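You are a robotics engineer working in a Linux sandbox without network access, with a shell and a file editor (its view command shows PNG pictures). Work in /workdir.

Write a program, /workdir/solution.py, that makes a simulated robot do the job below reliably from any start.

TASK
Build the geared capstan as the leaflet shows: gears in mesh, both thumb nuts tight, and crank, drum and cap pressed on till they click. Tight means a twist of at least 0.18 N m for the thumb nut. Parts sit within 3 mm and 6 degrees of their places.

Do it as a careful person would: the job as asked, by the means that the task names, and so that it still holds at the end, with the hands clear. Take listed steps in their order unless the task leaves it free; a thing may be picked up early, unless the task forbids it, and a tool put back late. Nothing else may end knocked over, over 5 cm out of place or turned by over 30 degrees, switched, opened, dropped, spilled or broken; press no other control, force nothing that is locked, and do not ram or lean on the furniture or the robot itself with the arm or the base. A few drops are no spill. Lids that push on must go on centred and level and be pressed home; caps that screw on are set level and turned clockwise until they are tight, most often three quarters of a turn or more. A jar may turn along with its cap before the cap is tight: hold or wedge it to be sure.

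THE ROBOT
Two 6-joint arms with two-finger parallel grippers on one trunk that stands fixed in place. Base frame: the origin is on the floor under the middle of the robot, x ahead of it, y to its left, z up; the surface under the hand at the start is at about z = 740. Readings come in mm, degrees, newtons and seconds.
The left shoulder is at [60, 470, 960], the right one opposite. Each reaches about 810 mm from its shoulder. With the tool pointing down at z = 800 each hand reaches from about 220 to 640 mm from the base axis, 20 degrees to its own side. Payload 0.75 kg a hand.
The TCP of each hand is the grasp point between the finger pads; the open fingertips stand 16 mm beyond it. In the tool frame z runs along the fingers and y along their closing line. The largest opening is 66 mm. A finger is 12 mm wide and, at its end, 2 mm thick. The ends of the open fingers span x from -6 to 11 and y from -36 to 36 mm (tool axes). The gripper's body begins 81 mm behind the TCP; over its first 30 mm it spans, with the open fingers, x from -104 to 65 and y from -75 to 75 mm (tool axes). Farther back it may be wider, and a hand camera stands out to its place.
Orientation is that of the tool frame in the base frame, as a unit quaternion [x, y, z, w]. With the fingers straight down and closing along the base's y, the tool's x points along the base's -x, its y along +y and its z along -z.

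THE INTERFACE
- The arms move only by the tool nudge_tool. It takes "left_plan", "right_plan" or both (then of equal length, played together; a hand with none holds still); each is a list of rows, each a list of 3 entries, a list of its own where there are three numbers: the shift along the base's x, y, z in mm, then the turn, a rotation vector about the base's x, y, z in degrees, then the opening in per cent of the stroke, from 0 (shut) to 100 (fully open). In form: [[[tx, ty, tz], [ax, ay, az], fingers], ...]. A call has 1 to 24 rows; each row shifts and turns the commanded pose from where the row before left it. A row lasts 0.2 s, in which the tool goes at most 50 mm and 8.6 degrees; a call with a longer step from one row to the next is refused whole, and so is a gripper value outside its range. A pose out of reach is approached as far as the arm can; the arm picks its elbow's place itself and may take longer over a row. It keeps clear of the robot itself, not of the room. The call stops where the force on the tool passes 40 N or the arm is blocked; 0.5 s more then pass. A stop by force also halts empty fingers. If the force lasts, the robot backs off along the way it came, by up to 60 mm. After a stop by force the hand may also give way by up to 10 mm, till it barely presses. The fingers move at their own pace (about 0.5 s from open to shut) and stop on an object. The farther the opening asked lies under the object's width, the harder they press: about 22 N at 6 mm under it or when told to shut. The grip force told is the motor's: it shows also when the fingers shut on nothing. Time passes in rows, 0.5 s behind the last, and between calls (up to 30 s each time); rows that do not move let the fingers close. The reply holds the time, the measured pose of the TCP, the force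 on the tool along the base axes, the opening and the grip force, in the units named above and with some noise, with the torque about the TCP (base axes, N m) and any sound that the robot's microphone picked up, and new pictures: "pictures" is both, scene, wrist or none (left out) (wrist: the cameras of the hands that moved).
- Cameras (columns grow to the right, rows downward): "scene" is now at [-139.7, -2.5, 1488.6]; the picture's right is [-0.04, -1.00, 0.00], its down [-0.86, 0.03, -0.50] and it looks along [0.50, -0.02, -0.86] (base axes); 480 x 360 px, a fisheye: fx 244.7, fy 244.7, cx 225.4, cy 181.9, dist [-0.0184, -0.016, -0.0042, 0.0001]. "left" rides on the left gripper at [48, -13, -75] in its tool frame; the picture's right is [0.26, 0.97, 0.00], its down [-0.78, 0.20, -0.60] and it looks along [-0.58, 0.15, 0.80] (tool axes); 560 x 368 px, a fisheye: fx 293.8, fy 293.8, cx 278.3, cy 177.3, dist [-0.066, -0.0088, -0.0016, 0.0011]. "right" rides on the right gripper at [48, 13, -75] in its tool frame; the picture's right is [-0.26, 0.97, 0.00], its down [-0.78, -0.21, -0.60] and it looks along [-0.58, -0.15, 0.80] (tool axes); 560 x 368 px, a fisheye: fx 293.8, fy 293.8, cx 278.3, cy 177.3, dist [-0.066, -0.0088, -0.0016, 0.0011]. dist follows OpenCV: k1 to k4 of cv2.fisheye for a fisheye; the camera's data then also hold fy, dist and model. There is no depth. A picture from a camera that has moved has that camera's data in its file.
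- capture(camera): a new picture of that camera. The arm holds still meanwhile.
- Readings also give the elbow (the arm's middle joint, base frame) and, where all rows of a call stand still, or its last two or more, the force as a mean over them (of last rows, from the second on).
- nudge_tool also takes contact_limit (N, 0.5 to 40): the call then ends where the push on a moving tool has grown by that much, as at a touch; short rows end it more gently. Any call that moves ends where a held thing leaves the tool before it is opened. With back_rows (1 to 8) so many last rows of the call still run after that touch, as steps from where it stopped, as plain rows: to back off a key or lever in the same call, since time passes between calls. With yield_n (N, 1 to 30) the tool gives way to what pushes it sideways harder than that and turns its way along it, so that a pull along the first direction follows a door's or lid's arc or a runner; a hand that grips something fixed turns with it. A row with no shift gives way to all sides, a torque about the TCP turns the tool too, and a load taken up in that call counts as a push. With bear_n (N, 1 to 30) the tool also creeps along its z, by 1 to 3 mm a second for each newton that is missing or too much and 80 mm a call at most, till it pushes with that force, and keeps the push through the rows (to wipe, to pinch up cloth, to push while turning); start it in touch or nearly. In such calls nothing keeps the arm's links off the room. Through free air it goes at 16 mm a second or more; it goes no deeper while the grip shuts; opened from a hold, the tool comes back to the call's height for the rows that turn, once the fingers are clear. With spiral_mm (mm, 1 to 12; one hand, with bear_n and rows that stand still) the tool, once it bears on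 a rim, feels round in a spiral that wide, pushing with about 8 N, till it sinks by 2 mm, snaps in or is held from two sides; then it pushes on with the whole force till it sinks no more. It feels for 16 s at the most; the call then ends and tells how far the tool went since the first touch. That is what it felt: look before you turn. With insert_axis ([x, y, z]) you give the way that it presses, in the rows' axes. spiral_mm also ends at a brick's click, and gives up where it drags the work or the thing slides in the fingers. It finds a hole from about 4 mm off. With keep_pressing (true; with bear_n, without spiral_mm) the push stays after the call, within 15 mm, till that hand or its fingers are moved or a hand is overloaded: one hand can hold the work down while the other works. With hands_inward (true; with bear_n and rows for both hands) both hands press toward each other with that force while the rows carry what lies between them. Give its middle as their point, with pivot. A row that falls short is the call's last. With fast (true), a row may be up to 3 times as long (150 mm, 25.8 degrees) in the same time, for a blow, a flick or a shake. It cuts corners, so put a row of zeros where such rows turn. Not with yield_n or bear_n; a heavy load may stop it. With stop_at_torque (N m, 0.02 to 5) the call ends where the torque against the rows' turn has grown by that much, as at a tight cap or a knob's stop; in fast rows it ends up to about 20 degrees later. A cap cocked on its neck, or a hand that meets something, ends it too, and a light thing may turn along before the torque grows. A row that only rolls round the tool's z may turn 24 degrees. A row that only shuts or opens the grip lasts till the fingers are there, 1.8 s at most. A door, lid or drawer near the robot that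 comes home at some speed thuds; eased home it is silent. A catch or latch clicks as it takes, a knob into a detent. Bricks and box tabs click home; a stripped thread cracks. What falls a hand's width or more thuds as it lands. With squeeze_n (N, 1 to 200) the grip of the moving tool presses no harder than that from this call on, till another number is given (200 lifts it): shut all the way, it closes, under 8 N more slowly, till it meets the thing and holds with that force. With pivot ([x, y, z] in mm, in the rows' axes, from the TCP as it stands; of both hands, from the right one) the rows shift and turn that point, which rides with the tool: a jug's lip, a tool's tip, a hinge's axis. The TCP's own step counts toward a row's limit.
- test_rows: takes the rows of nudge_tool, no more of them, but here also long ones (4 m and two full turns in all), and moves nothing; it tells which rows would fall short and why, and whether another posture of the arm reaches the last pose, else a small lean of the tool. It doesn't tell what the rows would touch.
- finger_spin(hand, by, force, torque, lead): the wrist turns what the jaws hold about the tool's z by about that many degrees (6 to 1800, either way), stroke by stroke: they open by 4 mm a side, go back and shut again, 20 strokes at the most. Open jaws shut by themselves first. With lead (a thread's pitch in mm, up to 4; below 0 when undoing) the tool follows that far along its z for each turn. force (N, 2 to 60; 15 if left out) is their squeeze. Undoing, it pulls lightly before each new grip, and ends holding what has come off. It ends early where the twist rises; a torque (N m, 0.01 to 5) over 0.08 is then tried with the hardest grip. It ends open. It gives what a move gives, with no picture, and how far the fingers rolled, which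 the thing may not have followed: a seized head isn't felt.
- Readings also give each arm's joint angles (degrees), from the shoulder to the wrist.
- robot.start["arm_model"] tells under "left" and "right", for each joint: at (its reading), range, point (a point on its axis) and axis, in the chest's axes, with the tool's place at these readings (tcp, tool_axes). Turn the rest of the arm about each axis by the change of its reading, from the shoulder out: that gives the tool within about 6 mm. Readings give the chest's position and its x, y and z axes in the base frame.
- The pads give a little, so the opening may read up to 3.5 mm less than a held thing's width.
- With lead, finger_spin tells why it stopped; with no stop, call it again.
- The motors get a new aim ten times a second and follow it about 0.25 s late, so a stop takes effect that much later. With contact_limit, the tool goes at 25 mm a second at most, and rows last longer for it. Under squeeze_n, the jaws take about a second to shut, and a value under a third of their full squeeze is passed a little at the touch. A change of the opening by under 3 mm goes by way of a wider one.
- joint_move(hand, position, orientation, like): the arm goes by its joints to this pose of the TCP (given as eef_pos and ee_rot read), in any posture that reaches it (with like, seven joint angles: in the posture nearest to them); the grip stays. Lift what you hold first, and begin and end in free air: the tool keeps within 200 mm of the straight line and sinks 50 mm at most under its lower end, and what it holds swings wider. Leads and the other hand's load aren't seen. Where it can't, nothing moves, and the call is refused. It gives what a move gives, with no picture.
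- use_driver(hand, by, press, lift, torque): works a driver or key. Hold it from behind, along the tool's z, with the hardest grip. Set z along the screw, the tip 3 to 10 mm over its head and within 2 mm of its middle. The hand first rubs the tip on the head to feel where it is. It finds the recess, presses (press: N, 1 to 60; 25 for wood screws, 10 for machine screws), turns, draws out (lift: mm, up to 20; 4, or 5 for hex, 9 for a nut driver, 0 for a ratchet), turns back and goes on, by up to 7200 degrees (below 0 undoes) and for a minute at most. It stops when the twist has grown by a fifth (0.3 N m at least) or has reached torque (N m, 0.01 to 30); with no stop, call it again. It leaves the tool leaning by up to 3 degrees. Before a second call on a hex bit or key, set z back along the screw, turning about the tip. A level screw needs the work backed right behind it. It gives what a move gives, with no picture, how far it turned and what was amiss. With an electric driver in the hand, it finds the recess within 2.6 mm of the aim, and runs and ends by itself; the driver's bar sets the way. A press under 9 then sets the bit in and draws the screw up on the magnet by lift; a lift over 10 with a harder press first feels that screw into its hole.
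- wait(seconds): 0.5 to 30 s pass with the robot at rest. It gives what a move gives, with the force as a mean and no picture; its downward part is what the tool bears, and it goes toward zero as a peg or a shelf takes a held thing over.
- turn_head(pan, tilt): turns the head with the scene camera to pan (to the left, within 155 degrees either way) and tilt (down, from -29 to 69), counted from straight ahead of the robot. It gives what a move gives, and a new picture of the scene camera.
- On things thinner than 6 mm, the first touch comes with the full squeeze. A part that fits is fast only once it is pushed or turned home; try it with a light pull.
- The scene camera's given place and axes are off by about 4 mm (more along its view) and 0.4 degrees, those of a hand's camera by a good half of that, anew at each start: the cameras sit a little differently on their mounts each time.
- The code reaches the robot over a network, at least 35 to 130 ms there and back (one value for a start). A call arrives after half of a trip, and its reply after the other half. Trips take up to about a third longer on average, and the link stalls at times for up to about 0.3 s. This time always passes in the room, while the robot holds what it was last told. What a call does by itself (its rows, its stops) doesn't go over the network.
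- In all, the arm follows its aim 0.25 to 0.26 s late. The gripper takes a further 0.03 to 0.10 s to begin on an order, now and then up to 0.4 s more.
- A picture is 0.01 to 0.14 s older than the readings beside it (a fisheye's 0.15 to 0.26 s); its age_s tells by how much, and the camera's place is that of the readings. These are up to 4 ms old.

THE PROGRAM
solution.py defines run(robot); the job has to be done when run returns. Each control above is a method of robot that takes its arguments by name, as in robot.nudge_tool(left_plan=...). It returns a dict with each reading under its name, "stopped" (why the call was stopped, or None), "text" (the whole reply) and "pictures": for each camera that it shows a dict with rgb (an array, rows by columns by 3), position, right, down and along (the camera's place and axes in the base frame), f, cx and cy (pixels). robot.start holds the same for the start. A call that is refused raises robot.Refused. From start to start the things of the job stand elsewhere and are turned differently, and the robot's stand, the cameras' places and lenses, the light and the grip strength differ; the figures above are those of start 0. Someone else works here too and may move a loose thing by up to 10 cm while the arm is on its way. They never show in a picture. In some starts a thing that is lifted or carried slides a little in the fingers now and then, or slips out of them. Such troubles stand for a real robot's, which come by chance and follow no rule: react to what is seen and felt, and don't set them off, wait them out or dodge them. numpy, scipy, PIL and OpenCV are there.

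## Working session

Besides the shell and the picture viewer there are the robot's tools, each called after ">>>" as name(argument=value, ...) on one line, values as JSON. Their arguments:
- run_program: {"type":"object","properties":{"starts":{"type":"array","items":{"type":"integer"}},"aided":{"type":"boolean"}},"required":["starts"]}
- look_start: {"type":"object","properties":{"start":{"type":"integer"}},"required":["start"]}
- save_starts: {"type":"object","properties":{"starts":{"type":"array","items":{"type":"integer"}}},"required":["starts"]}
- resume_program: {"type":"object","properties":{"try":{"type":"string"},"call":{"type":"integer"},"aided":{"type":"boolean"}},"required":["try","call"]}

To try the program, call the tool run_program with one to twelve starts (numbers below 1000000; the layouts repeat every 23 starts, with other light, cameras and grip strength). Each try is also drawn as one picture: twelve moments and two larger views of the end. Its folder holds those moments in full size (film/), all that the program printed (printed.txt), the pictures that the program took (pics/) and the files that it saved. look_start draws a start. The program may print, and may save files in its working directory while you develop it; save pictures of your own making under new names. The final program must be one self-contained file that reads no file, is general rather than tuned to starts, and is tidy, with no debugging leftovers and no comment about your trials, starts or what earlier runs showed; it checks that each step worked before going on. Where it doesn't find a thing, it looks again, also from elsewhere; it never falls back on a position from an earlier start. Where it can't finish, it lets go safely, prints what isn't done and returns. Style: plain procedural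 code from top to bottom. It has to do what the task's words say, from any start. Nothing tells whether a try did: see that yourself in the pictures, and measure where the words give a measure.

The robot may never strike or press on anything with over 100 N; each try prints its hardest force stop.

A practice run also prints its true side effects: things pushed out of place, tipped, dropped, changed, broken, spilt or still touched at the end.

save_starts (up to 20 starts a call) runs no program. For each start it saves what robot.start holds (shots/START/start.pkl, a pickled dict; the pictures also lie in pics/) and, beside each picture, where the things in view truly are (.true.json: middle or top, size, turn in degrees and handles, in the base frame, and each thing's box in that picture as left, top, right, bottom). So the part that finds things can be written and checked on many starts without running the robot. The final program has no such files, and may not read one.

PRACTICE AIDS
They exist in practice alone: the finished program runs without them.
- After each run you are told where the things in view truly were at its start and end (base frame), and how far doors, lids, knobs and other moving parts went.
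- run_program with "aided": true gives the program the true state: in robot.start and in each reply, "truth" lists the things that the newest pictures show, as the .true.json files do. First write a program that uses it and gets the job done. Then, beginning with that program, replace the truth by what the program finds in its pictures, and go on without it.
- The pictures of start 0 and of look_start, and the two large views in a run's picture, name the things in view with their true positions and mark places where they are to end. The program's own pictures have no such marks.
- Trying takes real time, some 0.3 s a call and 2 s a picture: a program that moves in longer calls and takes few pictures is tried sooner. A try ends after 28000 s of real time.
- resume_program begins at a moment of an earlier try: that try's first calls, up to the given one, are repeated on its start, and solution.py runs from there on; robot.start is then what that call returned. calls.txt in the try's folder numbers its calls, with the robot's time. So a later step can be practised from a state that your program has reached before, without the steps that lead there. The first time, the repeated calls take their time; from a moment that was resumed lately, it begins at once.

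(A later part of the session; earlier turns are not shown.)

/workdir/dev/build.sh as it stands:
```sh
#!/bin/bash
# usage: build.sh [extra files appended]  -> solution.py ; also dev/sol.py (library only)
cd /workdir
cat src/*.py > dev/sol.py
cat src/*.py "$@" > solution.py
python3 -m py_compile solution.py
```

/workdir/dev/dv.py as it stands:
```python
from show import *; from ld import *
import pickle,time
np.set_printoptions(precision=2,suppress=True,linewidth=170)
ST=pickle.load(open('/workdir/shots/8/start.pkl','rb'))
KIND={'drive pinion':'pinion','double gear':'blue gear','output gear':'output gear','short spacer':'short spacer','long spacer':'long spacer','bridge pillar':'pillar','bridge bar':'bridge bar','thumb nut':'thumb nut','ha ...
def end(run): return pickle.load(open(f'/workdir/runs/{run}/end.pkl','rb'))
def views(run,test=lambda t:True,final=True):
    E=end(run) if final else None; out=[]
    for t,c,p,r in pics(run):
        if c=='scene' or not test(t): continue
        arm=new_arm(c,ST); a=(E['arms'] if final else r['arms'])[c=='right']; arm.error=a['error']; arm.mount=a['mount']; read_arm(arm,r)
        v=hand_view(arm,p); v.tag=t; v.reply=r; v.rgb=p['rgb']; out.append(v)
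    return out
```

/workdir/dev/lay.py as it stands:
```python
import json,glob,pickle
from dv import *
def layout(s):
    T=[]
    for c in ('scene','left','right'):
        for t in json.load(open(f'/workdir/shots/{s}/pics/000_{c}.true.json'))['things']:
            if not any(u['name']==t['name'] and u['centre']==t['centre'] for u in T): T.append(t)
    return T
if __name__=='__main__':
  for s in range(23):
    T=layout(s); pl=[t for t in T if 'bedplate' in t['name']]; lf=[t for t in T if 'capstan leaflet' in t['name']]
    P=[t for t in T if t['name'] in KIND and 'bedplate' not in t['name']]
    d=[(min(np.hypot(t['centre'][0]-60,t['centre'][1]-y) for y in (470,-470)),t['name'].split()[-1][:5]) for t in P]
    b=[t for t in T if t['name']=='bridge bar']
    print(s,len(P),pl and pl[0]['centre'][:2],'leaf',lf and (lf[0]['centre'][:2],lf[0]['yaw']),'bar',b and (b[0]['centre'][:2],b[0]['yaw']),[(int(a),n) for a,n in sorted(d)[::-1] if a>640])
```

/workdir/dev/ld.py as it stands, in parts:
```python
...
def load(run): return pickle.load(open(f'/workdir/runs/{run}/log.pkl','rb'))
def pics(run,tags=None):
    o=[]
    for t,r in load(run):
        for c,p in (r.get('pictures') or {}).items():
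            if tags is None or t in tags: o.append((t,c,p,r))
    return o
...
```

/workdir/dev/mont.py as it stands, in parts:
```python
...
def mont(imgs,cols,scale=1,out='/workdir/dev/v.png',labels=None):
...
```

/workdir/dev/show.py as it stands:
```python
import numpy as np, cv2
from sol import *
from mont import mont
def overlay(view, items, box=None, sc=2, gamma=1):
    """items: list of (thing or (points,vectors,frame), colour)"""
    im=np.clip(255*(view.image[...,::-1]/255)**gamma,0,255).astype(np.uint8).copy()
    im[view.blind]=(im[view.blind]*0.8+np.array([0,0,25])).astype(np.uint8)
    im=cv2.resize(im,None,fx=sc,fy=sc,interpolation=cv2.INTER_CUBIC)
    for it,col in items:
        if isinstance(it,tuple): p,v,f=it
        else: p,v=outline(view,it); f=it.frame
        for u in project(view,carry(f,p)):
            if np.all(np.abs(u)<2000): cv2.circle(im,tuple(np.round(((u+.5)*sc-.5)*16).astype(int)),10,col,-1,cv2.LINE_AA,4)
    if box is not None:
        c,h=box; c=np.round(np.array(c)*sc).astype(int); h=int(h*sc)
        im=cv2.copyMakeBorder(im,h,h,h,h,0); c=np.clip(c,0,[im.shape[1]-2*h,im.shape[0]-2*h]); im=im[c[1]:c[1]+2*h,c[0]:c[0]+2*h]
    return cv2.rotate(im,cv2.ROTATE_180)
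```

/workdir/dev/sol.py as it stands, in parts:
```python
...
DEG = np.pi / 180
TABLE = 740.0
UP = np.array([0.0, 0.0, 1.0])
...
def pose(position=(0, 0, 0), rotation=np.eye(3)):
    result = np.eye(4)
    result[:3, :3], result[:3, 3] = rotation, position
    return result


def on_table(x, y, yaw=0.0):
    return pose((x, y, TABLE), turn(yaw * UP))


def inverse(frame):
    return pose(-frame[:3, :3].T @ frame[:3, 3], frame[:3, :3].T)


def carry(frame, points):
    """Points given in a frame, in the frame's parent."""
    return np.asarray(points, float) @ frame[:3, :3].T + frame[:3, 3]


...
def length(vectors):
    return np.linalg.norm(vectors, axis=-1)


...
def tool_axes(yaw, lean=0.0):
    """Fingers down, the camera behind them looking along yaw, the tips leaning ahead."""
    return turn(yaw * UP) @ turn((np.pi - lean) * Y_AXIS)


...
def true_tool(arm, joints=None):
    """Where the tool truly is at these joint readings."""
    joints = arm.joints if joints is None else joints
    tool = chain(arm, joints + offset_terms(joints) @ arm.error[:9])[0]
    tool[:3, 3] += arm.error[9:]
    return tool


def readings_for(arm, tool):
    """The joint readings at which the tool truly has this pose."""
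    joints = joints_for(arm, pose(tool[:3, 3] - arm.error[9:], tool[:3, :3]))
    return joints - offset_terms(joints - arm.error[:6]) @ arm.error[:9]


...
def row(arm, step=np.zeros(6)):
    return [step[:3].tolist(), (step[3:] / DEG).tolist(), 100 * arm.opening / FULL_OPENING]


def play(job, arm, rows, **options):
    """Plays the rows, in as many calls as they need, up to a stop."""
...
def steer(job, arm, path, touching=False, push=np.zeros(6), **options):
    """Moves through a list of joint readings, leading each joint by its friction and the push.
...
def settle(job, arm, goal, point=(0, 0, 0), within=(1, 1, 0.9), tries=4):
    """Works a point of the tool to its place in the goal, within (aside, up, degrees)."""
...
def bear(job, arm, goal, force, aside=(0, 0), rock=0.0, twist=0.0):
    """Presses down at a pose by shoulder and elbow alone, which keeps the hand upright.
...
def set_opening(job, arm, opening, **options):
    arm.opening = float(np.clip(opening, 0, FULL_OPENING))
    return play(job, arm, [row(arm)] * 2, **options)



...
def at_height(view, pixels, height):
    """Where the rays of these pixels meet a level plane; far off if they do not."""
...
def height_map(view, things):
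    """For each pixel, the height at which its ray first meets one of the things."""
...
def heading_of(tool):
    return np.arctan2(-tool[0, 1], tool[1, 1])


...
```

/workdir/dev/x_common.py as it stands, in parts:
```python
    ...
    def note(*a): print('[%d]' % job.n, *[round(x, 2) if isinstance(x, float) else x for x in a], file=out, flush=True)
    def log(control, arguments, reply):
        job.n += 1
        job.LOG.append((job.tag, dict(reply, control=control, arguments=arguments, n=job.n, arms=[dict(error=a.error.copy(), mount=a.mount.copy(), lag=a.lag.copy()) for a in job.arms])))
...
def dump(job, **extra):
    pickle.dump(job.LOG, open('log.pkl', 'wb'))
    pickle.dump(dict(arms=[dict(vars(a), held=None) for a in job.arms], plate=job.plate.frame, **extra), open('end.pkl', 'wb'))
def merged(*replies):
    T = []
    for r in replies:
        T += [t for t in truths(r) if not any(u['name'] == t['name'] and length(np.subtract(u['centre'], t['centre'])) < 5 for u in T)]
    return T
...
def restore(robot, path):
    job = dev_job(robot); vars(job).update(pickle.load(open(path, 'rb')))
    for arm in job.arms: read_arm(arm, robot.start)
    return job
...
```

```bash
cd /workdir; cut -c1-320 runs/019_start0/notes.txt | tail -32
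```

```text
[366] turn q6 91.13 tcp [ -0.49 101.94  73.15] F [2.8, -2.3, -5.4] M [0.11, -0.11, 0.11] w 24.5 lag 0.21  []
[367] turn q6 151.6 tcp [ -0.58 101.22  72.94] F [3.8, -3.1, -7.3] M [0.16, -0.09, 0.12] w 24.5 lag -0.12  []
[368] open q6 151.67 tcp [ -0.61 100.81  73.24] F [4.8, -3.0, -4.8] M [0.09, 0.01, 0.07] w 38.4 lag -0.12  []
[373] shut q6 -149.91 tcp [ -0.7  100.19  73.44] F [6.1, -4.2, 0.2] M [0.15, 0.02, -0.04] w 24.5 lag -0.36  []
[374] turn q6 -89.48 tcp [-1.57 99.94 73.35] F [4.8, -7.2, 0.2] M [0.1, -0.05, 0.12] w 24.5 lag -0.0  []
[375] turn q6 -29.4 tcp [ -2.66 100.98  72.95] F [-13.6, 6.4, 4.8] M [-0.08, -0.13, 0.19] w 24.5 lag 0.21  []
[376] turn q6 30.62 tcp [ -1.77 102.34  72.75] F [-9.9, 5.8, 5.3] M [0.13, 0.11, 0.15] w 24.5 lag 0.29  []
[377] turn q6 90.9 tcp [ -0.68 102.41  72.44] F [5.6, -4.2, 4.8] M [0.24, 0.3, 0.14] w 24.5 lag 0.19  []
[378] turn q6 151.1 tcp [  0.05 101.12  72.44] F [-3.9, 2.4, 2.6] M [0.11, 0.23, 0.09] w 24.5 lag -0.19  []
[379] open q6 151.24 tcp [  0.13 101.23  72.44] F [4.3, -2.0, -0.3] M [0.06, 0.09, -0.04] w 38.4 lag -0.19  []
[383] shut q6 -149.63 tcp [ -0.81 100.77  72.54] F [8.3, -6.5, -0.5] M [0.15, 0.15, -0.1] w 24.2 lag -0.39  []
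[384] turn q6 -89.59 tcp [ -1.47 100.57  72.55] F [-8.8, 6.0, 1.8] M [-0.11, -0.25, 0.12] w 24.2 lag -0.05  []
[385] turn q6 -29.03 tcp [ -1.84 100.91  72.25] F [-10.3, 5.8, 0.8] M [0.01, -0.11, 0.24] w 24.2 lag -0.0  []
[386] turn q6 30.97 tcp [ -2.39 102.94  71.35] F [1.3, -1.3, 3.7] M [0.01, 0.17, 0.41] w 24.7 lag 0.17  []
[387] turn q6 91.08 tcp [  5.03 118.45  72.04] F [-6.1, 3.5, 0.7] M [-0.06, -0.06, -0.06] w 0.0 lag 0.0 stopped in row 12 (left hand): the held thing left the tool; the commanded pose is now the measured one []
[387] checkpoint
[388] [] [([426.0, 108.0, 775.0], -100.0)]
[389] more q6 91.5 tcp [  6.46 117.77  71.73] F [1.9, -2.3, 0.0] M [0.14, 0.09, 0.09] w 0.0 lag 0.0  []
[390] more q6 91.53 tcp [  5.59 118.13  71.94] F [-3.9, 2.3, -0.4] M [-0.08, -0.12, 0.12] w 0.0 lag 0.0  []
[391] more q6 92.94 tcp [  5.92 117.98  71.93] F [-1.5, 0.3, -0.9] M [-0.03, -0.17, 0.07] w 0.0 lag 0.0  []
[392] more q6 93.71 tcp [  6.13 117.92  72.03] F [-0.5, 0.5, 0.4] M [0.04, -0.1, 0.06] w 0.0 lag 0.0  []
[393] more q6 94.2 tcp [  5.36 118.3   72.03] F [-2.4, 1.2, 0.1] M [-0.11, -0.08, 0.1] w 0.0 lag 0.0  []
[394] more q6 95.19 tcp [  7.08 117.67  72.02] F [4.8, -4.0, -0.5] M [0.1, 0.05, 0.09] w 0.0 lag 0.0  []
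[395] more q6 95.58 tcp [  6.87 117.73  72.03] F [3.5, -2.6, -1.1] M [-0.06, 0.0, 0.12] w 0.0 lag 0.0  []
[396] more q6 96.25 tcp [  6.62 118.    71.93] F [4.5, -2.4, -1.2] M [-0.1, -0.09, 0.15] w 0.0 lag 0.0  []
[397] more q6 96.97 tcp [  5.95 118.39  71.93] F [0.1, -0.2, -0.8] M [-0.1, -0.05, 0.13] w 0.0 lag 0.0  []
[398] more q6 98.13 tcp [  6.03 118.5   72.03] F [2.6, -0.7, -0.3] M [0.11, 0.04, 0.1] w 0.0 lag 0.0  []
[399] more q6 98.61 tcp [  5.39 118.7   72.13] F [-1.7, 0.8, -1.3] M [-0.07, -0.08, 0.18] w 0.0 lag 0.0  []
[400] more q6 99.27 tcp [  6.57 118.29  72.13] F [3.5, -2.0, -0.1] M [0.1, 0.04, 0.07] w 0.0 lag 0.0  []
[401] more q6 99.76 tcp [  5.88 118.79  72.13] F [-2.6, 0.7, -0.8] M [-0.08, -0.06, 0.17] w 0.0 lag 0.0  []
[402] more q6 100.81 tcp [  5.88 118.78  72.13] F [0.3, -0.4, -0.7] M [0.07, -0.07, 0.05] w 0.0 lag 0.0  []
[403] [] [([426.0, 108.0, 775.0], -100.0)]
```

```bash
cd /workdir; grep -c shut runs/019_start0/notes.txt; cat > dev/x_j.py <<'E'
def run(robot):
    job = restore(robot, '/workdir/runs/017_start0/state_344.pkl'); L = job.builder
    def truth():
        r = play(job, L, [row(L)], pictures='wrist')
        return [(t['yaw'], t['foot_top_z'][0]) for t in merged(r) if 'nut' in t['name'] and t['centre'][1] > 150], [(t['centre'][:2], t['yaw']) for t in merged(r) if 'bedplate' in t['name']]
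    def show(r, what, tr=True):
        t = inverse(job.plate.frame) @ true_tool(L)
        job.note(what, 'q6', L.joints[5] / DEG, 'pad', carry(t, [2.5, 0, 10]), 'M', r['left_moment'], 'w', L.width, (r['stopped'] or '')[:60], [l for l in r['text'].split('\n') if l.startswith('heard')], truth() if tr else '')
    axis = carry(job.plate.frame, [-0.4, 100.6, 0]); L.held = None; L.opening = 0
    def at(heading):
        R = tool_axes(heading); return pose(axis + 57.5 * UP - R @ [2.5, 0, 16], R)
    def roll(by, stride, **o):
        h = heading_of(true_tool(L)); n = int(np.ceil(abs(by) / stride))
        return steer(job, L, [readings_for(L, at(h - by * DEG * (i + 1) / n)) for i in range(n)], touching=True, **o)
    def regrip(q6):
        set_opening(job, L, 38); roll(q6 - L.joints[5] / DEG, 8); settle(job, L, at(heading_of(true_tool(L))), (0, 0, 10)); show(set_opening(job, L, 0), 'shut')
    try:
        regrip(-100)
        show(roll(90, 8), 'turn')
        for k in range(11): show(roll(10, 4), 'turn')
        regrip(30)
        show(roll(-100, 8), 'undo')
        regrip(-100)
        show(roll(180, 8, stop_at_torque=0.15), 'stop .15')
        regrip(-50)
        show(roll(60, 3, stop_at_torque=0.22), 'stop .22')
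        regrip(-50)
        show(roll(60, 3, stop_at_torque=0.3), 'stop .3')
    finally: dump(job)
E
dev/build.sh dev/x_common.py dev/x_j.py
```

```text
4
```

>>> resume_program(try="019_start0", call=429, aided=true)

```text
start 0: the program ran to its end; ended at 864 s after 68 calls; force stops 0; side effects: gc nut2 is still touched; picture: runs/020_start0/film.png
truly, at the start (base frame, mm): drive pinion middle [499.0, 296.0, 766.0], turned 101.0 degrees; double gear middle [560.0, 74.0, 750.0], turned -122.0 degrees; double gear middle [338.0, -184.0, 750.0], turned -10.0 degrees; output gear middle [654.0, -129.0, 755.0], turned -44.0 degrees; short spacer middle [427.0, 482.0, 745.0], turned 41.0 degrees; long spacer middle [592.0, 168.0, 751.0], turned -11.0 degrees; bridge pillar middle [531.0, 165.0, 757.0], turned 109.0 degrees; bridge pillar middle [420.0, 258.0, 757.0], turned 25.0 degrees; bridge bar middle [290.0, 131.0, 744.0], turned -64.0 degrees; thumb nut middle [501.0, -101.0, 747.0], turned 5.0 degrees; thumb nut middle [390.0, -53.0, 747.0], turned 23.0 degrees; hand crank middle [557.0, -9.0, 754.0], turned 88.0 degrees; capstan drum middle [427.0, -213.0, 763.0], turned -134.0 degrees; drum cap middle [281.0, -68.0, 748.0], turned -72.0 degrees; capstan bedplate middle [445.0, 100.0, 775.0], turned -90.0 degrees; capstan leaflet middle [724.0, 166.0, 873.0], turned -87.0 degrees
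truly, at the end (base frame, mm): drive pinion middle [436.0, 162.0, 778.0], turned -26.0 degrees; double gear middle [429.0, 126.0, 762.0], turned 130.0 degrees; double gear middle [423.0, 91.0, 773.0], turned -67.0 degrees; output gear middle [417.0, 55.0, 789.0], turned -85.0 degrees; bridge pillar middle [410.0, 10.0, 769.0], turned 0.0 degrees; bridge pillar middle [443.0, 207.0, 769.0], turned -155.0 degrees; bridge bar middle [426.0, 109.0, 790.0], turned -100.0 degrees; thumb nut middle [501.0, -101.0, 747.0], turned 5.0 degrees; thumb nut middle [443.0, 207.0, 802.0], turned -161.0 degrees; hand crank middle [557.0, -9.0, 754.0], turned 88.0 degrees; capstan drum middle [427.0, -213.0, 763.0], turned -134.0 degrees; drum cap middle [281.0, -68.0, 748.0], turned -72.0 degrees; capstan bedplate middle [427.0, 108.0, 775.0], turned -100.0 degrees; capstan leaflet middle [724.0, 166.0, 873.0], turned -87.0 degrees; steering servo middle [265.0, -450.0, 753.0], turned -82.0 degrees; launch motor middle [270.0, -361.0, 750.0], turned -96.0 degrees
```

```bash
cd /workdir; cut -c1-320 runs/020_start0/notes.txt | tail -32
```

```text
[353] shut q6 -99.23 pad [ -0.96 102.04  63.35] M [0.13, 0.23, -0.04] w 24.7  [] ([(116.0, 796.0)], [([427.0, 108.0], -100.0)])
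[355] turn q6 -9.58 pad [ -0.04 100.94  63.04] M [0.28, 0.13, 0.09] w 24.7  [] ([(25.0, 795.0)], [([427.0, 108.0], -100.0)])
[357] turn q6 0.81 pad [ -0.11 100.81  63.04] M [0.3, 0.04, 0.09] w 24.5  [] ([(14.0, 795.0)], [([427.0, 108.0], -100.0)])
[359] turn q6 10.58 pad [ -0.29 100.51  63.05] M [0.07, 0.1, 0.1] w 24.5  [] ([(4.0, 795.0)], [([427.0, 108.0], -100.0)])
[361] turn q6 20.01 pad [ -0.48 100.46  63.05] M [-0.09, -0.11, 0.21] w 24.5  [] ([(-5.0, 795.0)], [([427.0, 108.0], -100.0)])
[363] turn q6 29.2 pad [ -0.31 100.39  63.04] M [-0.11, -0.12, 0.2] w 24.5  [] ([(-14.0, 795.0)], [([427.0, 108.0], -100.0)])
[365] turn q6 37.9 pad [ -0.45 100.32  63.04] M [-0.17, -0.17, 0.22] w 24.5  [] ([(-23.0, 795.0)], [([427.0, 108.0], -100.0)])
[367] turn q6 47.27 pad [ -0.75 100.15  62.84] M [0.1, -0.13, 0.07] w 24.5  [] ([(-33.0, 795.0)], [([427.0, 108.0], -100.0)])
[369] turn q6 56.09 pad [ -0.85 100.1   62.85] M [-0.18, -0.23, 0.21] w 24.5  [] ([(-42.0, 795.0)], [([427.0, 108.0], -100.0)])
[371] turn q6 65.01 pad [-0.86 99.96 63.05] M [-0.19, -0.21, 0.21] w 24.5  [] ([(-51.0, 795.0)], [([427.0, 108.0], -100.0)])
[373] turn q6 73.68 pad [-1.04 99.96 62.95] M [0.08, 0.4, 0.17] w 24.5  [] ([(-60.0, 795.0)], [([427.0, 108.0], -100.0)])
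[375] turn q6 82.82 pad [-1.2  99.98 62.95] M [0.03, -0.14, 0.08] w 24.5  [] ([(-69.0, 795.0)], [([427.0, 108.0], -100.0)])
[377] turn q6 91.27 pad [ -1.36 100.37  62.95] M [-0.13, 0.19, 0.21] w 24.5  [] ([(-77.0, 795.0)], [([427.0, 108.0], -100.0)])
[384] shut q6 27.74 pad [ -0.61 101.01  63.35] M [0.18, 0.02, 0.11] w 24.5  [] ([(-77.0, 795.0)], [([426.0, 108.0], -100.0)])
[386] undo q6 -71.4 pad [ -0.84 101.32  63.74] M [0.22, 0.32, -0.07] w 24.5  [] ([(23.0, 795.0)], [([426.0, 108.0], -100.0)])
[390] shut q6 -100.11 pad [ -1.15 100.35  63.65] M [0.1, 0.41, -0.09] w 24.5  [] ([(23.0, 795.0)], [([427.0, 108.0], -100.0)])
[392] stop .15 q6 79.27 pad [ -1.06 101.54  62.96] M [-0.04, -0.2, -0.21] w 24.5 stopped in row 24 (left hand): the torque grew by the amount [] ([(-155.0, 795.0)], [([427.0, 108.0], -100.0)])
[400] shut q6 -49.82 pad [ -0.01 101.55  64.03] M [-0.09, -0.02, 0.02] w 24.7  [] ([(-155.0, 795.0)], [([427.0, 108.0], -100.0)])
[402] stop .22 q6 -4.17 pad [  1.49 100.1   63.43] M [0.06, -0.12, -0.2] w 24.7 stopped in row 17 (left hand): the torque grew by the amount [] ([(-160.0, 795.0)], [([427.0, 108.0], -100.0)])
[410] shut q6 -51.04 pad [ -0.69 101.08  63.63] M [0.03, 0.18, -0.16] w 25.0  [] ([(-159.0, 795.0)], [([427.0, 108.0], -100.0)])
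[412] stop .3 q6 8.26 pad [ 0.73 99.88 63.14] M [-0.01, 0.21, 0.29] w 25.2  [] ([(-161.0, 795.0)], [([427.0, 108.0], -100.0)])
```

```bash
cd /workdir; python3 - <<'E'
s=open('dev/x_j.py').read()
a=s.index("        regrip(-100)\n"); b=s.index("    finally")
s=s[:a]+'''        regrip(-150)
        show(roll(220, 8), 'turn')
        regrip(-100)
        h = heading_of(true_tool(L)); q0 = L.joints[5]
        for k in range(1, 46):
            r = steer(job, L, [readings_for(L, at(h - 2.5 * k * DEG))] * 2, touching=True)
            job.note(2.5 * k, 'lag', 2.5 * k - (L.joints[5] - q0) / DEG, 'M', r['left_moment'], 'F', r['left_wrist_force'], L.width, truth()[0] if k % 3 == 0 else '')
'''+s[b:]
open('dev/x_j.py','w').write(s)
E
dev/build.sh dev/x_common.py dev/x_j.py
```

```text
(no output)
```

>>> resume_program(try="019_start0", call=429, aided=true)

```text
start 0: the program ran to its end; ended at 850 s after 78 calls; force stops 0; side effects: gc nut2 is still touched; picture: runs/021_start0/film.png
truly, at the start (base frame, mm): drive pinion middle [499.0, 296.0, 766.0], turned 101.0 degrees; double gear middle [560.0, 74.0, 750.0], turned -122.0 degrees; double gear middle [338.0, -184.0, 750.0], turned -10.0 degrees; output gear middle [654.0, -129.0, 755.0], turned -44.0 degrees; short spacer middle [427.0, 482.0, 745.0], turned 41.0 degrees; long spacer middle [592.0, 168.0, 751.0], turned -11.0 degrees; bridge pillar middle [531.0, 165.0, 757.0], turned 109.0 degrees; bridge pillar middle [420.0, 258.0, 757.0], turned 25.0 degrees; bridge bar middle [290.0, 131.0, 744.0], turned -64.0 degrees; thumb nut middle [501.0, -101.0, 747.0], turned 5.0 degrees; thumb nut middle [390.0, -53.0, 747.0], turned 23.0 degrees; hand crank middle [557.0, -9.0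, 754.0], turned 88.0 degrees; capstan drum middle [427.0, -213.0, 763.0], turned -134.0 degrees; drum cap middle [281.0, -68.0, 748.0], turned -72.0 degrees; capstan bedplate middle [445.0, 100.0, 775.0], turned -90.0 degrees; capstan leaflet middle [724.0, 166.0, 873.0], turned -87.0 degrees
truly, at the end (base frame, mm): drive pinion middle [436.0, 162.0, 778.0], turned -26.0 degrees; double gear middle [430.0, 126.0, 762.0], turned 130.0 degrees; double gear middle [424.0, 91.0, 773.0], turned -67.0 degrees; output gear middle [417.0, 55.0, 789.0], turned -85.0 degrees; bridge pillar middle [410.0, 10.0, 769.0], turned 0.0 degrees; bridge pillar middle [443.0, 207.0, 769.0], turned -155.0 degrees; bridge bar middle [426.0, 109.0, 790.0], turned -100.0 degrees; thumb nut middle [501.0, -101.0, 747.0], turned 5.0 degrees; thumb nut middle [443.0, 207.0, 802.0], turned -150.0 degrees; hand crank middle [557.0, -9.0, 754.0], turned 88.0 degrees; capstan drum middle [427.0, -213.0, 763.0], turned -134.0 degrees; drum cap middle [281.0, -68.0, 748.0], turned -72.0 degrees; capstan bedplate middle [427.0, 108.0, 775.0], turned -100.0 degrees; capstan leaflet middle [724.0, 166.0, 873.0], turned -87.0 degrees; steering servo middle [265.0, -450.0, 753.0], turned -82.0 degrees; launch motor middle [270.0, -361.0, 750.0], turned -96.0 degrees
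```

```bash
cd /workdir; cut -c1-150 runs/021_start0/notes.txt | tail -48
```

```text
[352] shut q6 -148.84 pad [-0.36 99.68 63.85] M [0.02, 0.17, -0.04] w 25.0  [] ([(171.0, 796.0)], [([426.0, 108.0], -99.0)])
[355] turn q6 70.92 pad [ -1.14 102.79  63.05] M [0.23, 0.01, 0.07] w 25.0  [] ([(-50.0, 795.0)], [([426.0, 108.0], -100.0)])
[362] shut q6 -99.81 pad [ -0.59 101.78  63.35] M [-0.18, -0.19, 0.06] w 25.0  [] ([(-50.0, 795.0)], [([426.0, 108.0], -100.0)])
[363] 2.5 lag -0.18 M [0.05, 0.32, 0.16] F [-6.9, 5.0, 4.7] 25.0 
[364] 5.0 lag -0.0 M [0.04, 0.03, 0.15] F [-7.2, 5.9, 3.7] 25.0 
[366] 7.5 lag 0.25 M [0.08, -0.07, 0.05] F [-7.9, 5.8, 0.2] 25.0 [(-57.0, 795.0)]
[367] 10.0 lag 0.03 M [0.27, 0.11, 0.06] F [-1.4, 2.3, -3.1] 25.0 
[368] 12.5 lag 0.36 M [0.18, 0.39, 0.15] F [-1.7, 2.5, -0.3] 25.0 
[370] 15.0 lag 0.7 M [-0.02, 0.06, 0.16] F [-8.2, 7.0, 1.0] 25.0 [(-64.0, 795.0)]
[371] 17.5 lag 0.42 M [-0.02, 0.06, 0.16] F [-9.7, 7.7, 2.1] 25.0 
[372] 20.0 lag 0.52 M [0.1, 0.2, 0.12] F [-5.6, 4.3, 3.1] 25.0 
[374] 22.5 lag 0.55 M [0.16, 0.2, 0.12] F [-5.2, 5.7, 2.9] 25.0 [(-72.0, 795.0)]
[375] 25.0 lag 0.58 M [-0.01, -0.06, 0.12] F [-9.9, 7.3, 0.2] 25.0 
[376] 27.5 lag 0.58 M [-0.04, -0.07, 0.17] F [-9.1, 6.5, 2.1] 25.0 
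[378] 30.0 lag 0.62 M [0.01, 0.08, 0.15] F [-9.0, 7.6, 3.2] 25.0 [(-79.0, 795.0)]
[379] 32.5 lag 0.47 M [-0.06, -0.11, 0.1] F [-9.2, 7.4, 2.7] 25.0 
[380] 35.0 lag 0.61 M [-0.16, -0.23, 0.13] F [-11.0, 7.5, 2.3] 25.0 
[382] 37.5 lag 0.28 M [0.31, 0.12, 0.07] F [-7.6, 6.3, 4.5] 25.0 [(-87.0, 795.0)]
[383] 40.0 lag 0.62 M [-0.01, 0.04, 0.16] F [-7.8, 7.1, 3.4] 25.0 
[384] 42.5 lag 0.58 M [-0.17, -0.14, 0.12] F [-12.1, 9.5, 2.4] 25.0 
[386] 45.0 lag 0.2 M [0.2, -0.08, 0.07] F [-10.8, 8.2, 3.6] 25.0 [(-94.0, 795.0)]
[387] 47.5 lag 0.03 M [-0.02, -0.02, 0.13] F [-7.7, 5.7, 3.8] 25.0 
[388] 50.0 lag -0.12 M [0.0, -0.12, 0.11] F [-7.4, 4.9, 2.6] 25.0 
[390] 52.5 lag 0.18 M [0.05, -0.01, 0.14] F [-7.1, 6.1, 2.2] 25.0 [(-102.0, 795.0)]
[391] 55.0 lag 0.04 M [0.11, 0.12, 0.13] F [-7.1, 5.6, 3.3] 25.0 
[392] 57.5 lag 0.14 M [0.05, -0.02, 0.16] F [-7.0, 4.8, 1.6] 25.0 
[394] 60.0 lag 0.09 M [0.14, 0.18, 0.16] F [-1.2, 1.2, -2.3] 25.0 [(-109.0, 795.0)]
[395] 62.5 lag 0.17 M [0.12, 0.06, 0.13] F [-7.4, 5.4, 1.3] 25.0 
[396] 65.0 lag -0.07 M [0.05, -0.02, 0.12] F [-7.6, 6.0, 2.4] 25.0 
[398] 67.5 lag 0.21 M [0.06, -0.13, 0.13] F [-4.7, 4.3, -0.4] 25.0 [(-117.0, 795.0)]
[399] 70.0 lag -0.13 M [0.31, 0.16, 0.09] F [1.1, -0.1, -1.0] 25.0 
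[400] 72.5 lag 0.19 M [0.15, 0.09, 0.17] F [-7.4, 5.6, 1.6] 25.0 
[402] 75.0 lag 0.17 M [0.12, -0.03, 0.13] F [-8.3, 5.8, 1.4] 25.0 [(-124.0, 795.0)]
[403] 77.5 lag 0.31 M [0.04, -0.06, 0.17] F [-7.5, 6.0, 1.9] 25.0 
[404] 80.0 lag -0.05 M [0.04, -0.17, 0.11] F [-2.5, 2.8, -8.3] 25.0 
[406] 82.5 lag -0.25 M [0.06, -0.24, 0.1] F [-1.7, 2.1, -9.5] 25.0 [(-132.0, 795.0)]
[407] 85.0 lag 0.28 M [0.21, 0.12, 0.15] F [-1.9, 1.8, -2.6] 25.0 
[408] 87.5 lag 0.28 M [0.14, 0.15, 0.21] F [3.5, -1.2, -6.2] 25.0 
[410] 90.0 lag 0.28 M [-0.02, -0.16, 0.21] F [-8.3, 6.6, -0.2] 25.0 [(-139.0, 795.0)]
[411] 92.5 lag 0.79 M [-0.01, -0.13, 0.22] F [-6.1, 5.7, -2.5] 25.0 
[412] 95.0 lag 0.47 M [0.16, 0.22, 0.22] F [5.9, -3.1, -3.2] 25.0 
[414] 97.5 lag 1.02 M [0.0, 0.16, 0.25] F [12.0, -7.6, -4.8] 25.0 [(-143.0, 795.0)]
[415] 100.0 lag 0.71 M [0.02, -0.16, 0.17] F [2.9, -1.6, -6.7] 24.7 
[416] 102.5 lag 1.01 M [-0.15, -0.1, 0.23] F [-5.5, 4.1, -5.8] 24.7 
[418] 105.0 lag 0.97 M [-0.06, 0.03, 0.25] F [-1.7, 1.6, -6.9] 24.5 [(-144.0, 795.0)]
[419] 107.5 lag 0.6 M [0.06, -0.21, 0.18] F [-11.7, 7.0, 2.6] 24.5 
[420] 110.0 lag 0.55 M [0.27, 0.07, 0.21] F [5.8, -4.0, -3.4] 24.5 
[422] 112.5 lag 0.42 M [0.19, 0.04, 0.26] F [2.6, -2.5, -3.0] 24.5 [(-150.0, 795.0)]
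```

```bash
cd /workdir
cd dev; python3 - <<'E'
from dv import *
ims=[]
for run in ('009_start0','009_start6','011_start2','011_start9'):
    p=[p for t,c,p,r in pics(run) if c=='scene'][0]
    ims.append(bgr(p,False)[20:230,60:440])
mont(ims,2,2.2)
E
```

```text
(no output)
```

View /workdir/dev/v.png

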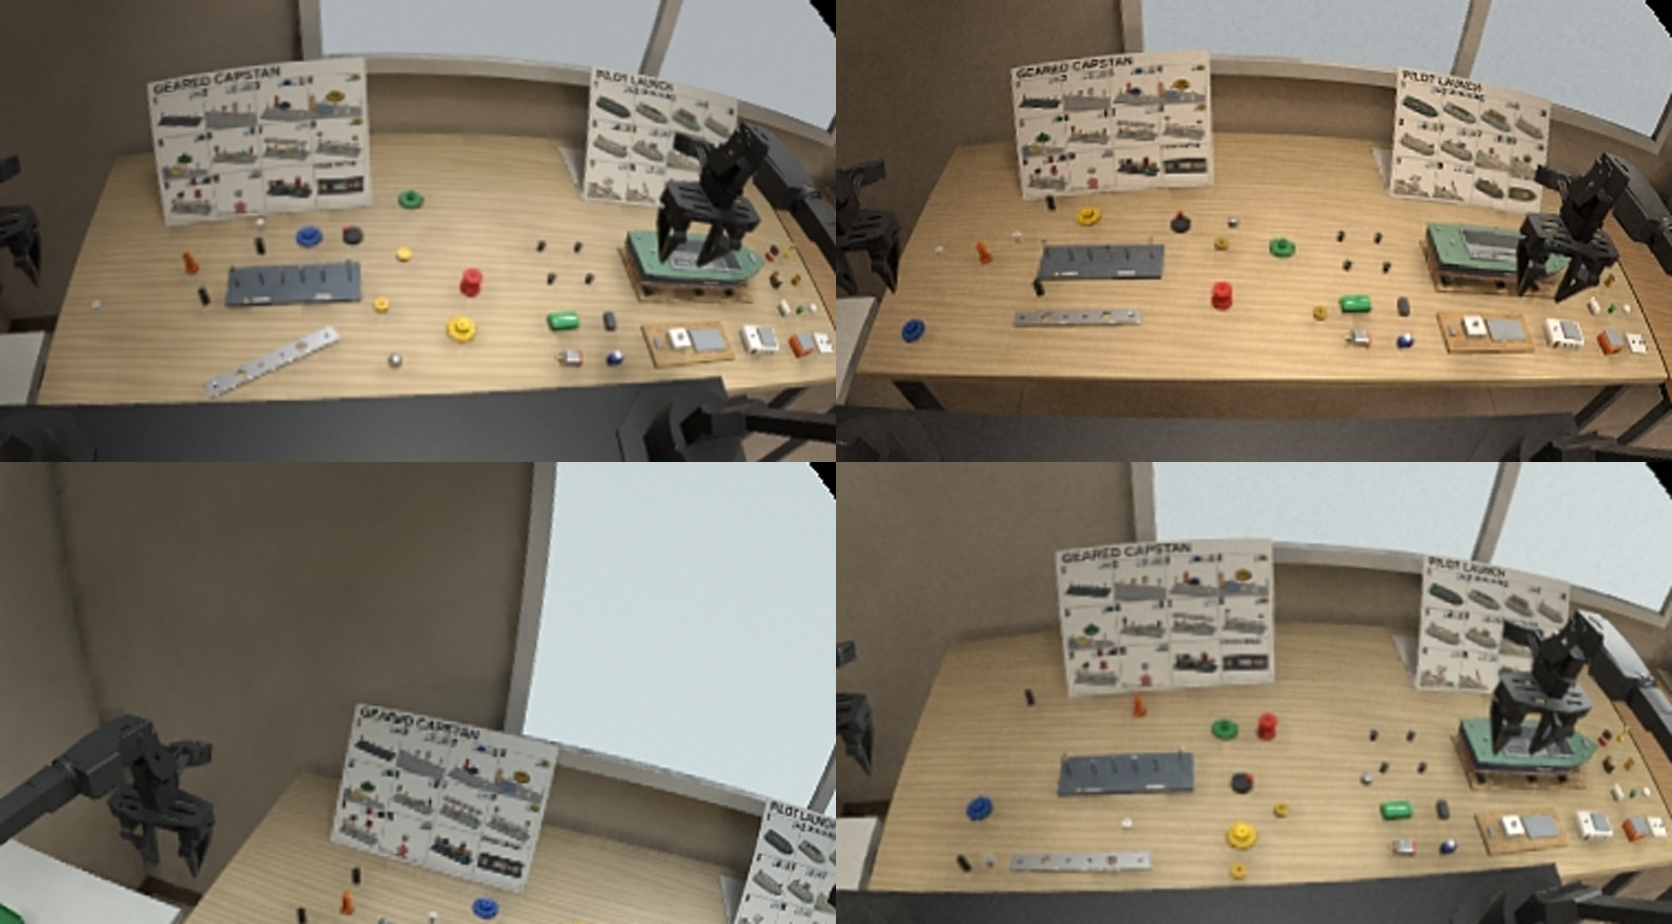

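```bash
cd /workdir/dev; python3 - <<'E'
from dv import *
V=views('009_start0',lambda t:t=='survey')[:6]+views('009_start6',lambda t:t=='survey')[:6]
mont([overlay(v,[],sc=1) for v in V],3)
print([ (v.arm.name,v.frame[:3,3].round()) for v in V])
E
```

```text
[('left', array([ 504.,  397., 1001.])), ('right', array([ 505., -147., 1002.])), ('left', array([ 471.,  391., 1004.])), ('right', array([ 475., -140.,  999.])), ('left', array([ 471.,  322., 1002.])), ('right', array([ 474., -280., 1002.])), ('right', array([ 474.,  -72., 1002.])), ('left', array([ 470.,  462., 1006.])), ('right', array([ 505., -150.,  999.])), ('left', array([ 204.,   11., 1001.])), ('left', array([ 310.,  624., 1009.])), ('right', array([ 202., -110., 1007.]))]
```

View /workdir/dev/v.png

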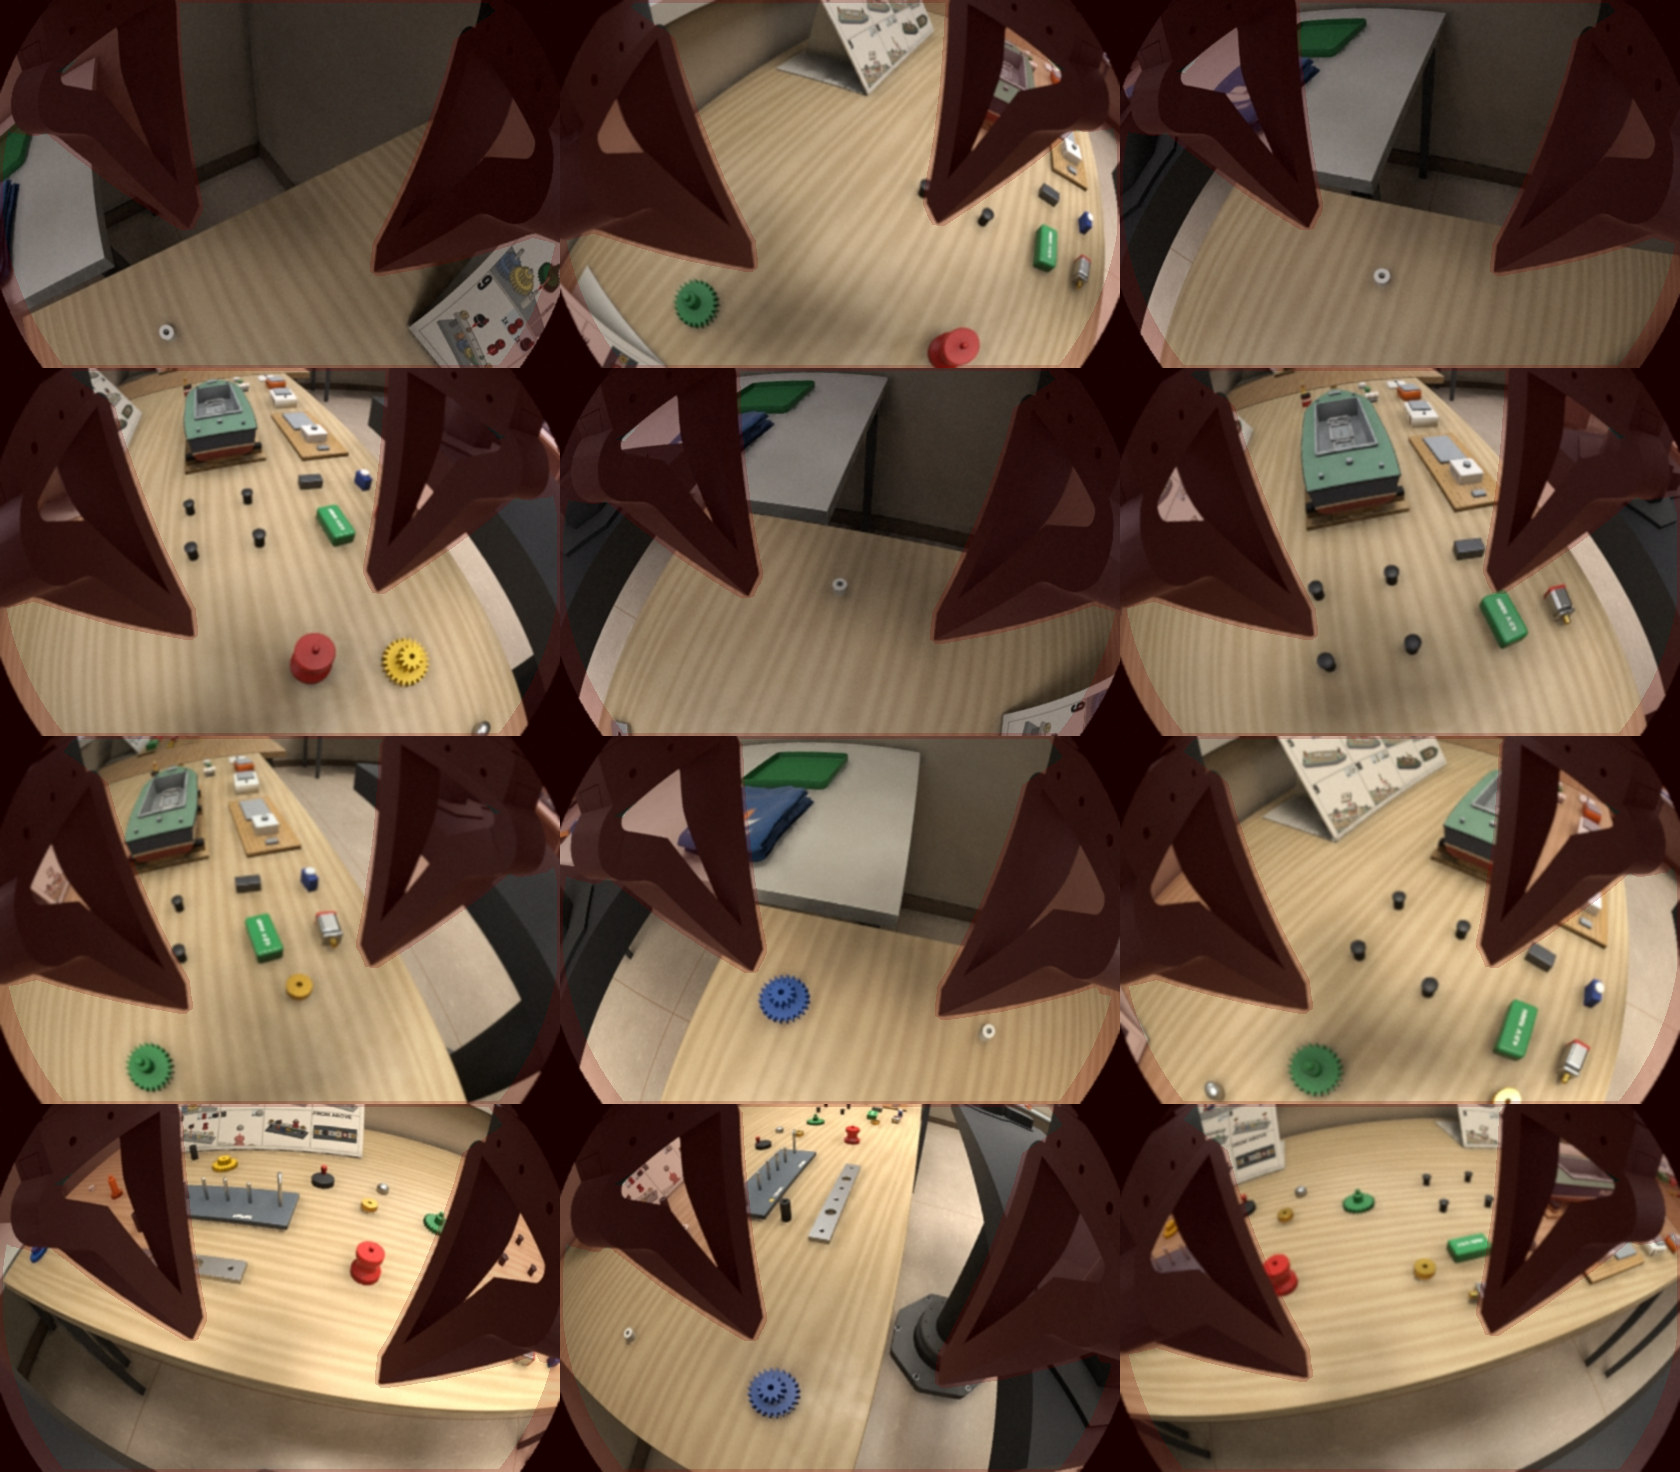

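```bash
cd /workdir; cat > src/42_colour.py <<'E'


# ---------------------------------------------------------------- colours

def rays_on_table(view):
    rows, columns = np.indices(view.blind.shape)
    return at_height(view, np.stack([columns, rows], -1), TABLE)


def tints(view, table):
    """Each pixel's brightness, redness and blueness, as logarithms, against the wood round it."""
    red, green, blue = np.moveaxis(np.log(view.image + 6), -1, 0)
    tint = np.stack([(red + green + blue) / 3, red - green, blue - green], -1)
    off = tint - np.median(tint[table], axis=0)
    wood = table & (length(off[..., 1:]) < 0.1) & (off[..., 0] > -0.9)
    for blur in (0.14, 0.07):
        layers = np.dstack([tint, np.ones(wood.shape)]) * wood[..., None]
        small = cv2.resize(layers, None, fx=0.25, fy=0.25, interpolation=cv2.INTER_AREA)
        small = sum(weight * cv2.GaussianBlur(small, (0, 0), scale * blur * view.focal / 4)
                    for weight, scale in ((1, 1), (0.01, 6)))
        layers = cv2.resize(small, wood.shape[::-1])
        off = tint - layers[..., :3] / (layers[..., 3:] + 1e-9)
        wood = table & (length(off[..., 1:]) < 0.08) & (np.abs(off[..., 0]) < 0.3)
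    return off
E
dev/build.sh; cd dev; cat > col0.py <<'E'
from dv import *
import lay
out={}
for run,s in (('009_start0',0),('009_start6',6),('011_start2',2),('011_start9',9)):
    T=lay.layout(s)+[t for tg,r in load(run) for t in (r.get('truth') or [])]
    U=[]
    for t in T:
        if t['name'] in KIND and not any(u['name']==t['name'] and length(np.subtract(u['centre'],t['centre']))<5 for u in U): U.append(t)
    pl=[t for t in U if 'bedplate' in t['name']][0]['centre']; E=end(run); off=E['plate'][:2,3]-pl[:2]
    things=[Record(name=KIND[t['name']],frame=on_table(*(t['centre'][:2]+off),(t['yaw']+90)*DEG)) for t in U]
    for v in views(run,lambda t:t in('cal','survey')):
        P=rays_on_table(v); table=~v.blind&(P[...,0]>pl[0]-220)&(P[...,0]<800)&(P[...,1]<pl[1]+450)&(P[...,1]>-500)
        table&=height_map(v,[Record(name='leaflet',frame=on_table(pl[0]+280,pl[1]+40))])<0
        t=tints(v,table)
        for th in things:
            if length(th.frame[:3,3]-v.frame[:3,3])>420: continue
            m=cv2.erode((height_map(v,[th])>0).astype(np.uint8),np.ones((5,5)))>0
            if m.sum()>15 and not v.blind[m].any(): out.setdefault(th.name,[]).append(t[m][::max(1,m.sum()//25)])
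        w=t[table]; out.setdefault('wood',[]).append(w[::len(w)//60])
im=np.full((700,1500,3),255,np.uint8); rng=np.random.default_rng(1)
C={'pinion':(0,120,255),'blue gear':(255,80,0),'output gear':(0,170,0),'short spacer':(200,200,0),'long spacer':(200,200,0),'pillar':(0,0,0),'bridge bar':(200,0,200),'thumb nut':(0,130,130),'crank':(120,60,60),'drum':(0,0,220),'cap':(130,130,255),'bedplate':(150,150,150),'wood':(100,200,220)}
for k,L in out.items():
    a=np.vstack(L); print(k,len(L),np.percentile(a,[10,50,90],axis=0).T.round(2).tolist())
    for l,r,b in a:
        cv2.circle(im,(int(300+r*250),int(380-b*250)),1,C[k],-1); cv2.circle(im,(int(1150+b*250),int(200-l*200)),1,C[k],-1)
cv2.imwrite('v.png',im)
E
python3 col0.py
```

```text
pinion 22 [[-1.14, -0.78, -0.45], [0.48, 0.58, 0.65], [-0.9, -0.7, -0.36]]
blue gear 36 [[-1.21, -0.56, -0.25], [-0.67, -0.38, 0.13], [-1.46, 0.63, 0.86]]
pillar 40 [[-1.69, -1.38, -0.94], [-0.11, -0.04, 0.02], [-0.01, 0.11, 0.23]]
thumb nut 33 [[-0.92, -0.52, -0.07], [0.05, 0.11, 0.25], [-0.91, -0.57, -0.38]]
crank 19 [[-1.74, -0.93, -0.72], [-0.13, -0.1, 0.09], [-0.01, 0.22, 0.25]]
cap 9 [[-0.67, -0.44, 0.22], [-0.14, -0.05, 0.02], [-0.03, 0.12, 0.23]]
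wood 78 [[-0.37, -0.02, 0.05], [-0.18, -0.0, 0.01], [-0.02, 0.0, 0.27]]
long spacer 26 [[-0.26, 0.02, 0.33], [-0.11, -0.07, -0.03], [0.05, 0.13, 0.19]]
bedplate 7 [[-0.51, -0.37, -0.29], [-0.21, -0.19, -0.14], [0.24, 0.3, 0.32]]
drum 11 [[-1.41, -0.82, -0.35], [0.48, 0.9, 1.08], [-0.14, 0.08, 0.16]]
output gear 15 [[-1.29, -0.55, -0.38], [-0.83, -0.68, -0.43], [-0.38, -0.21, -0.11]]
short spacer 16 [[-0.36, 0.2, 0.39], [-0.12, -0.1, -0.05], [0.1, 0.18, 0.21]]
```

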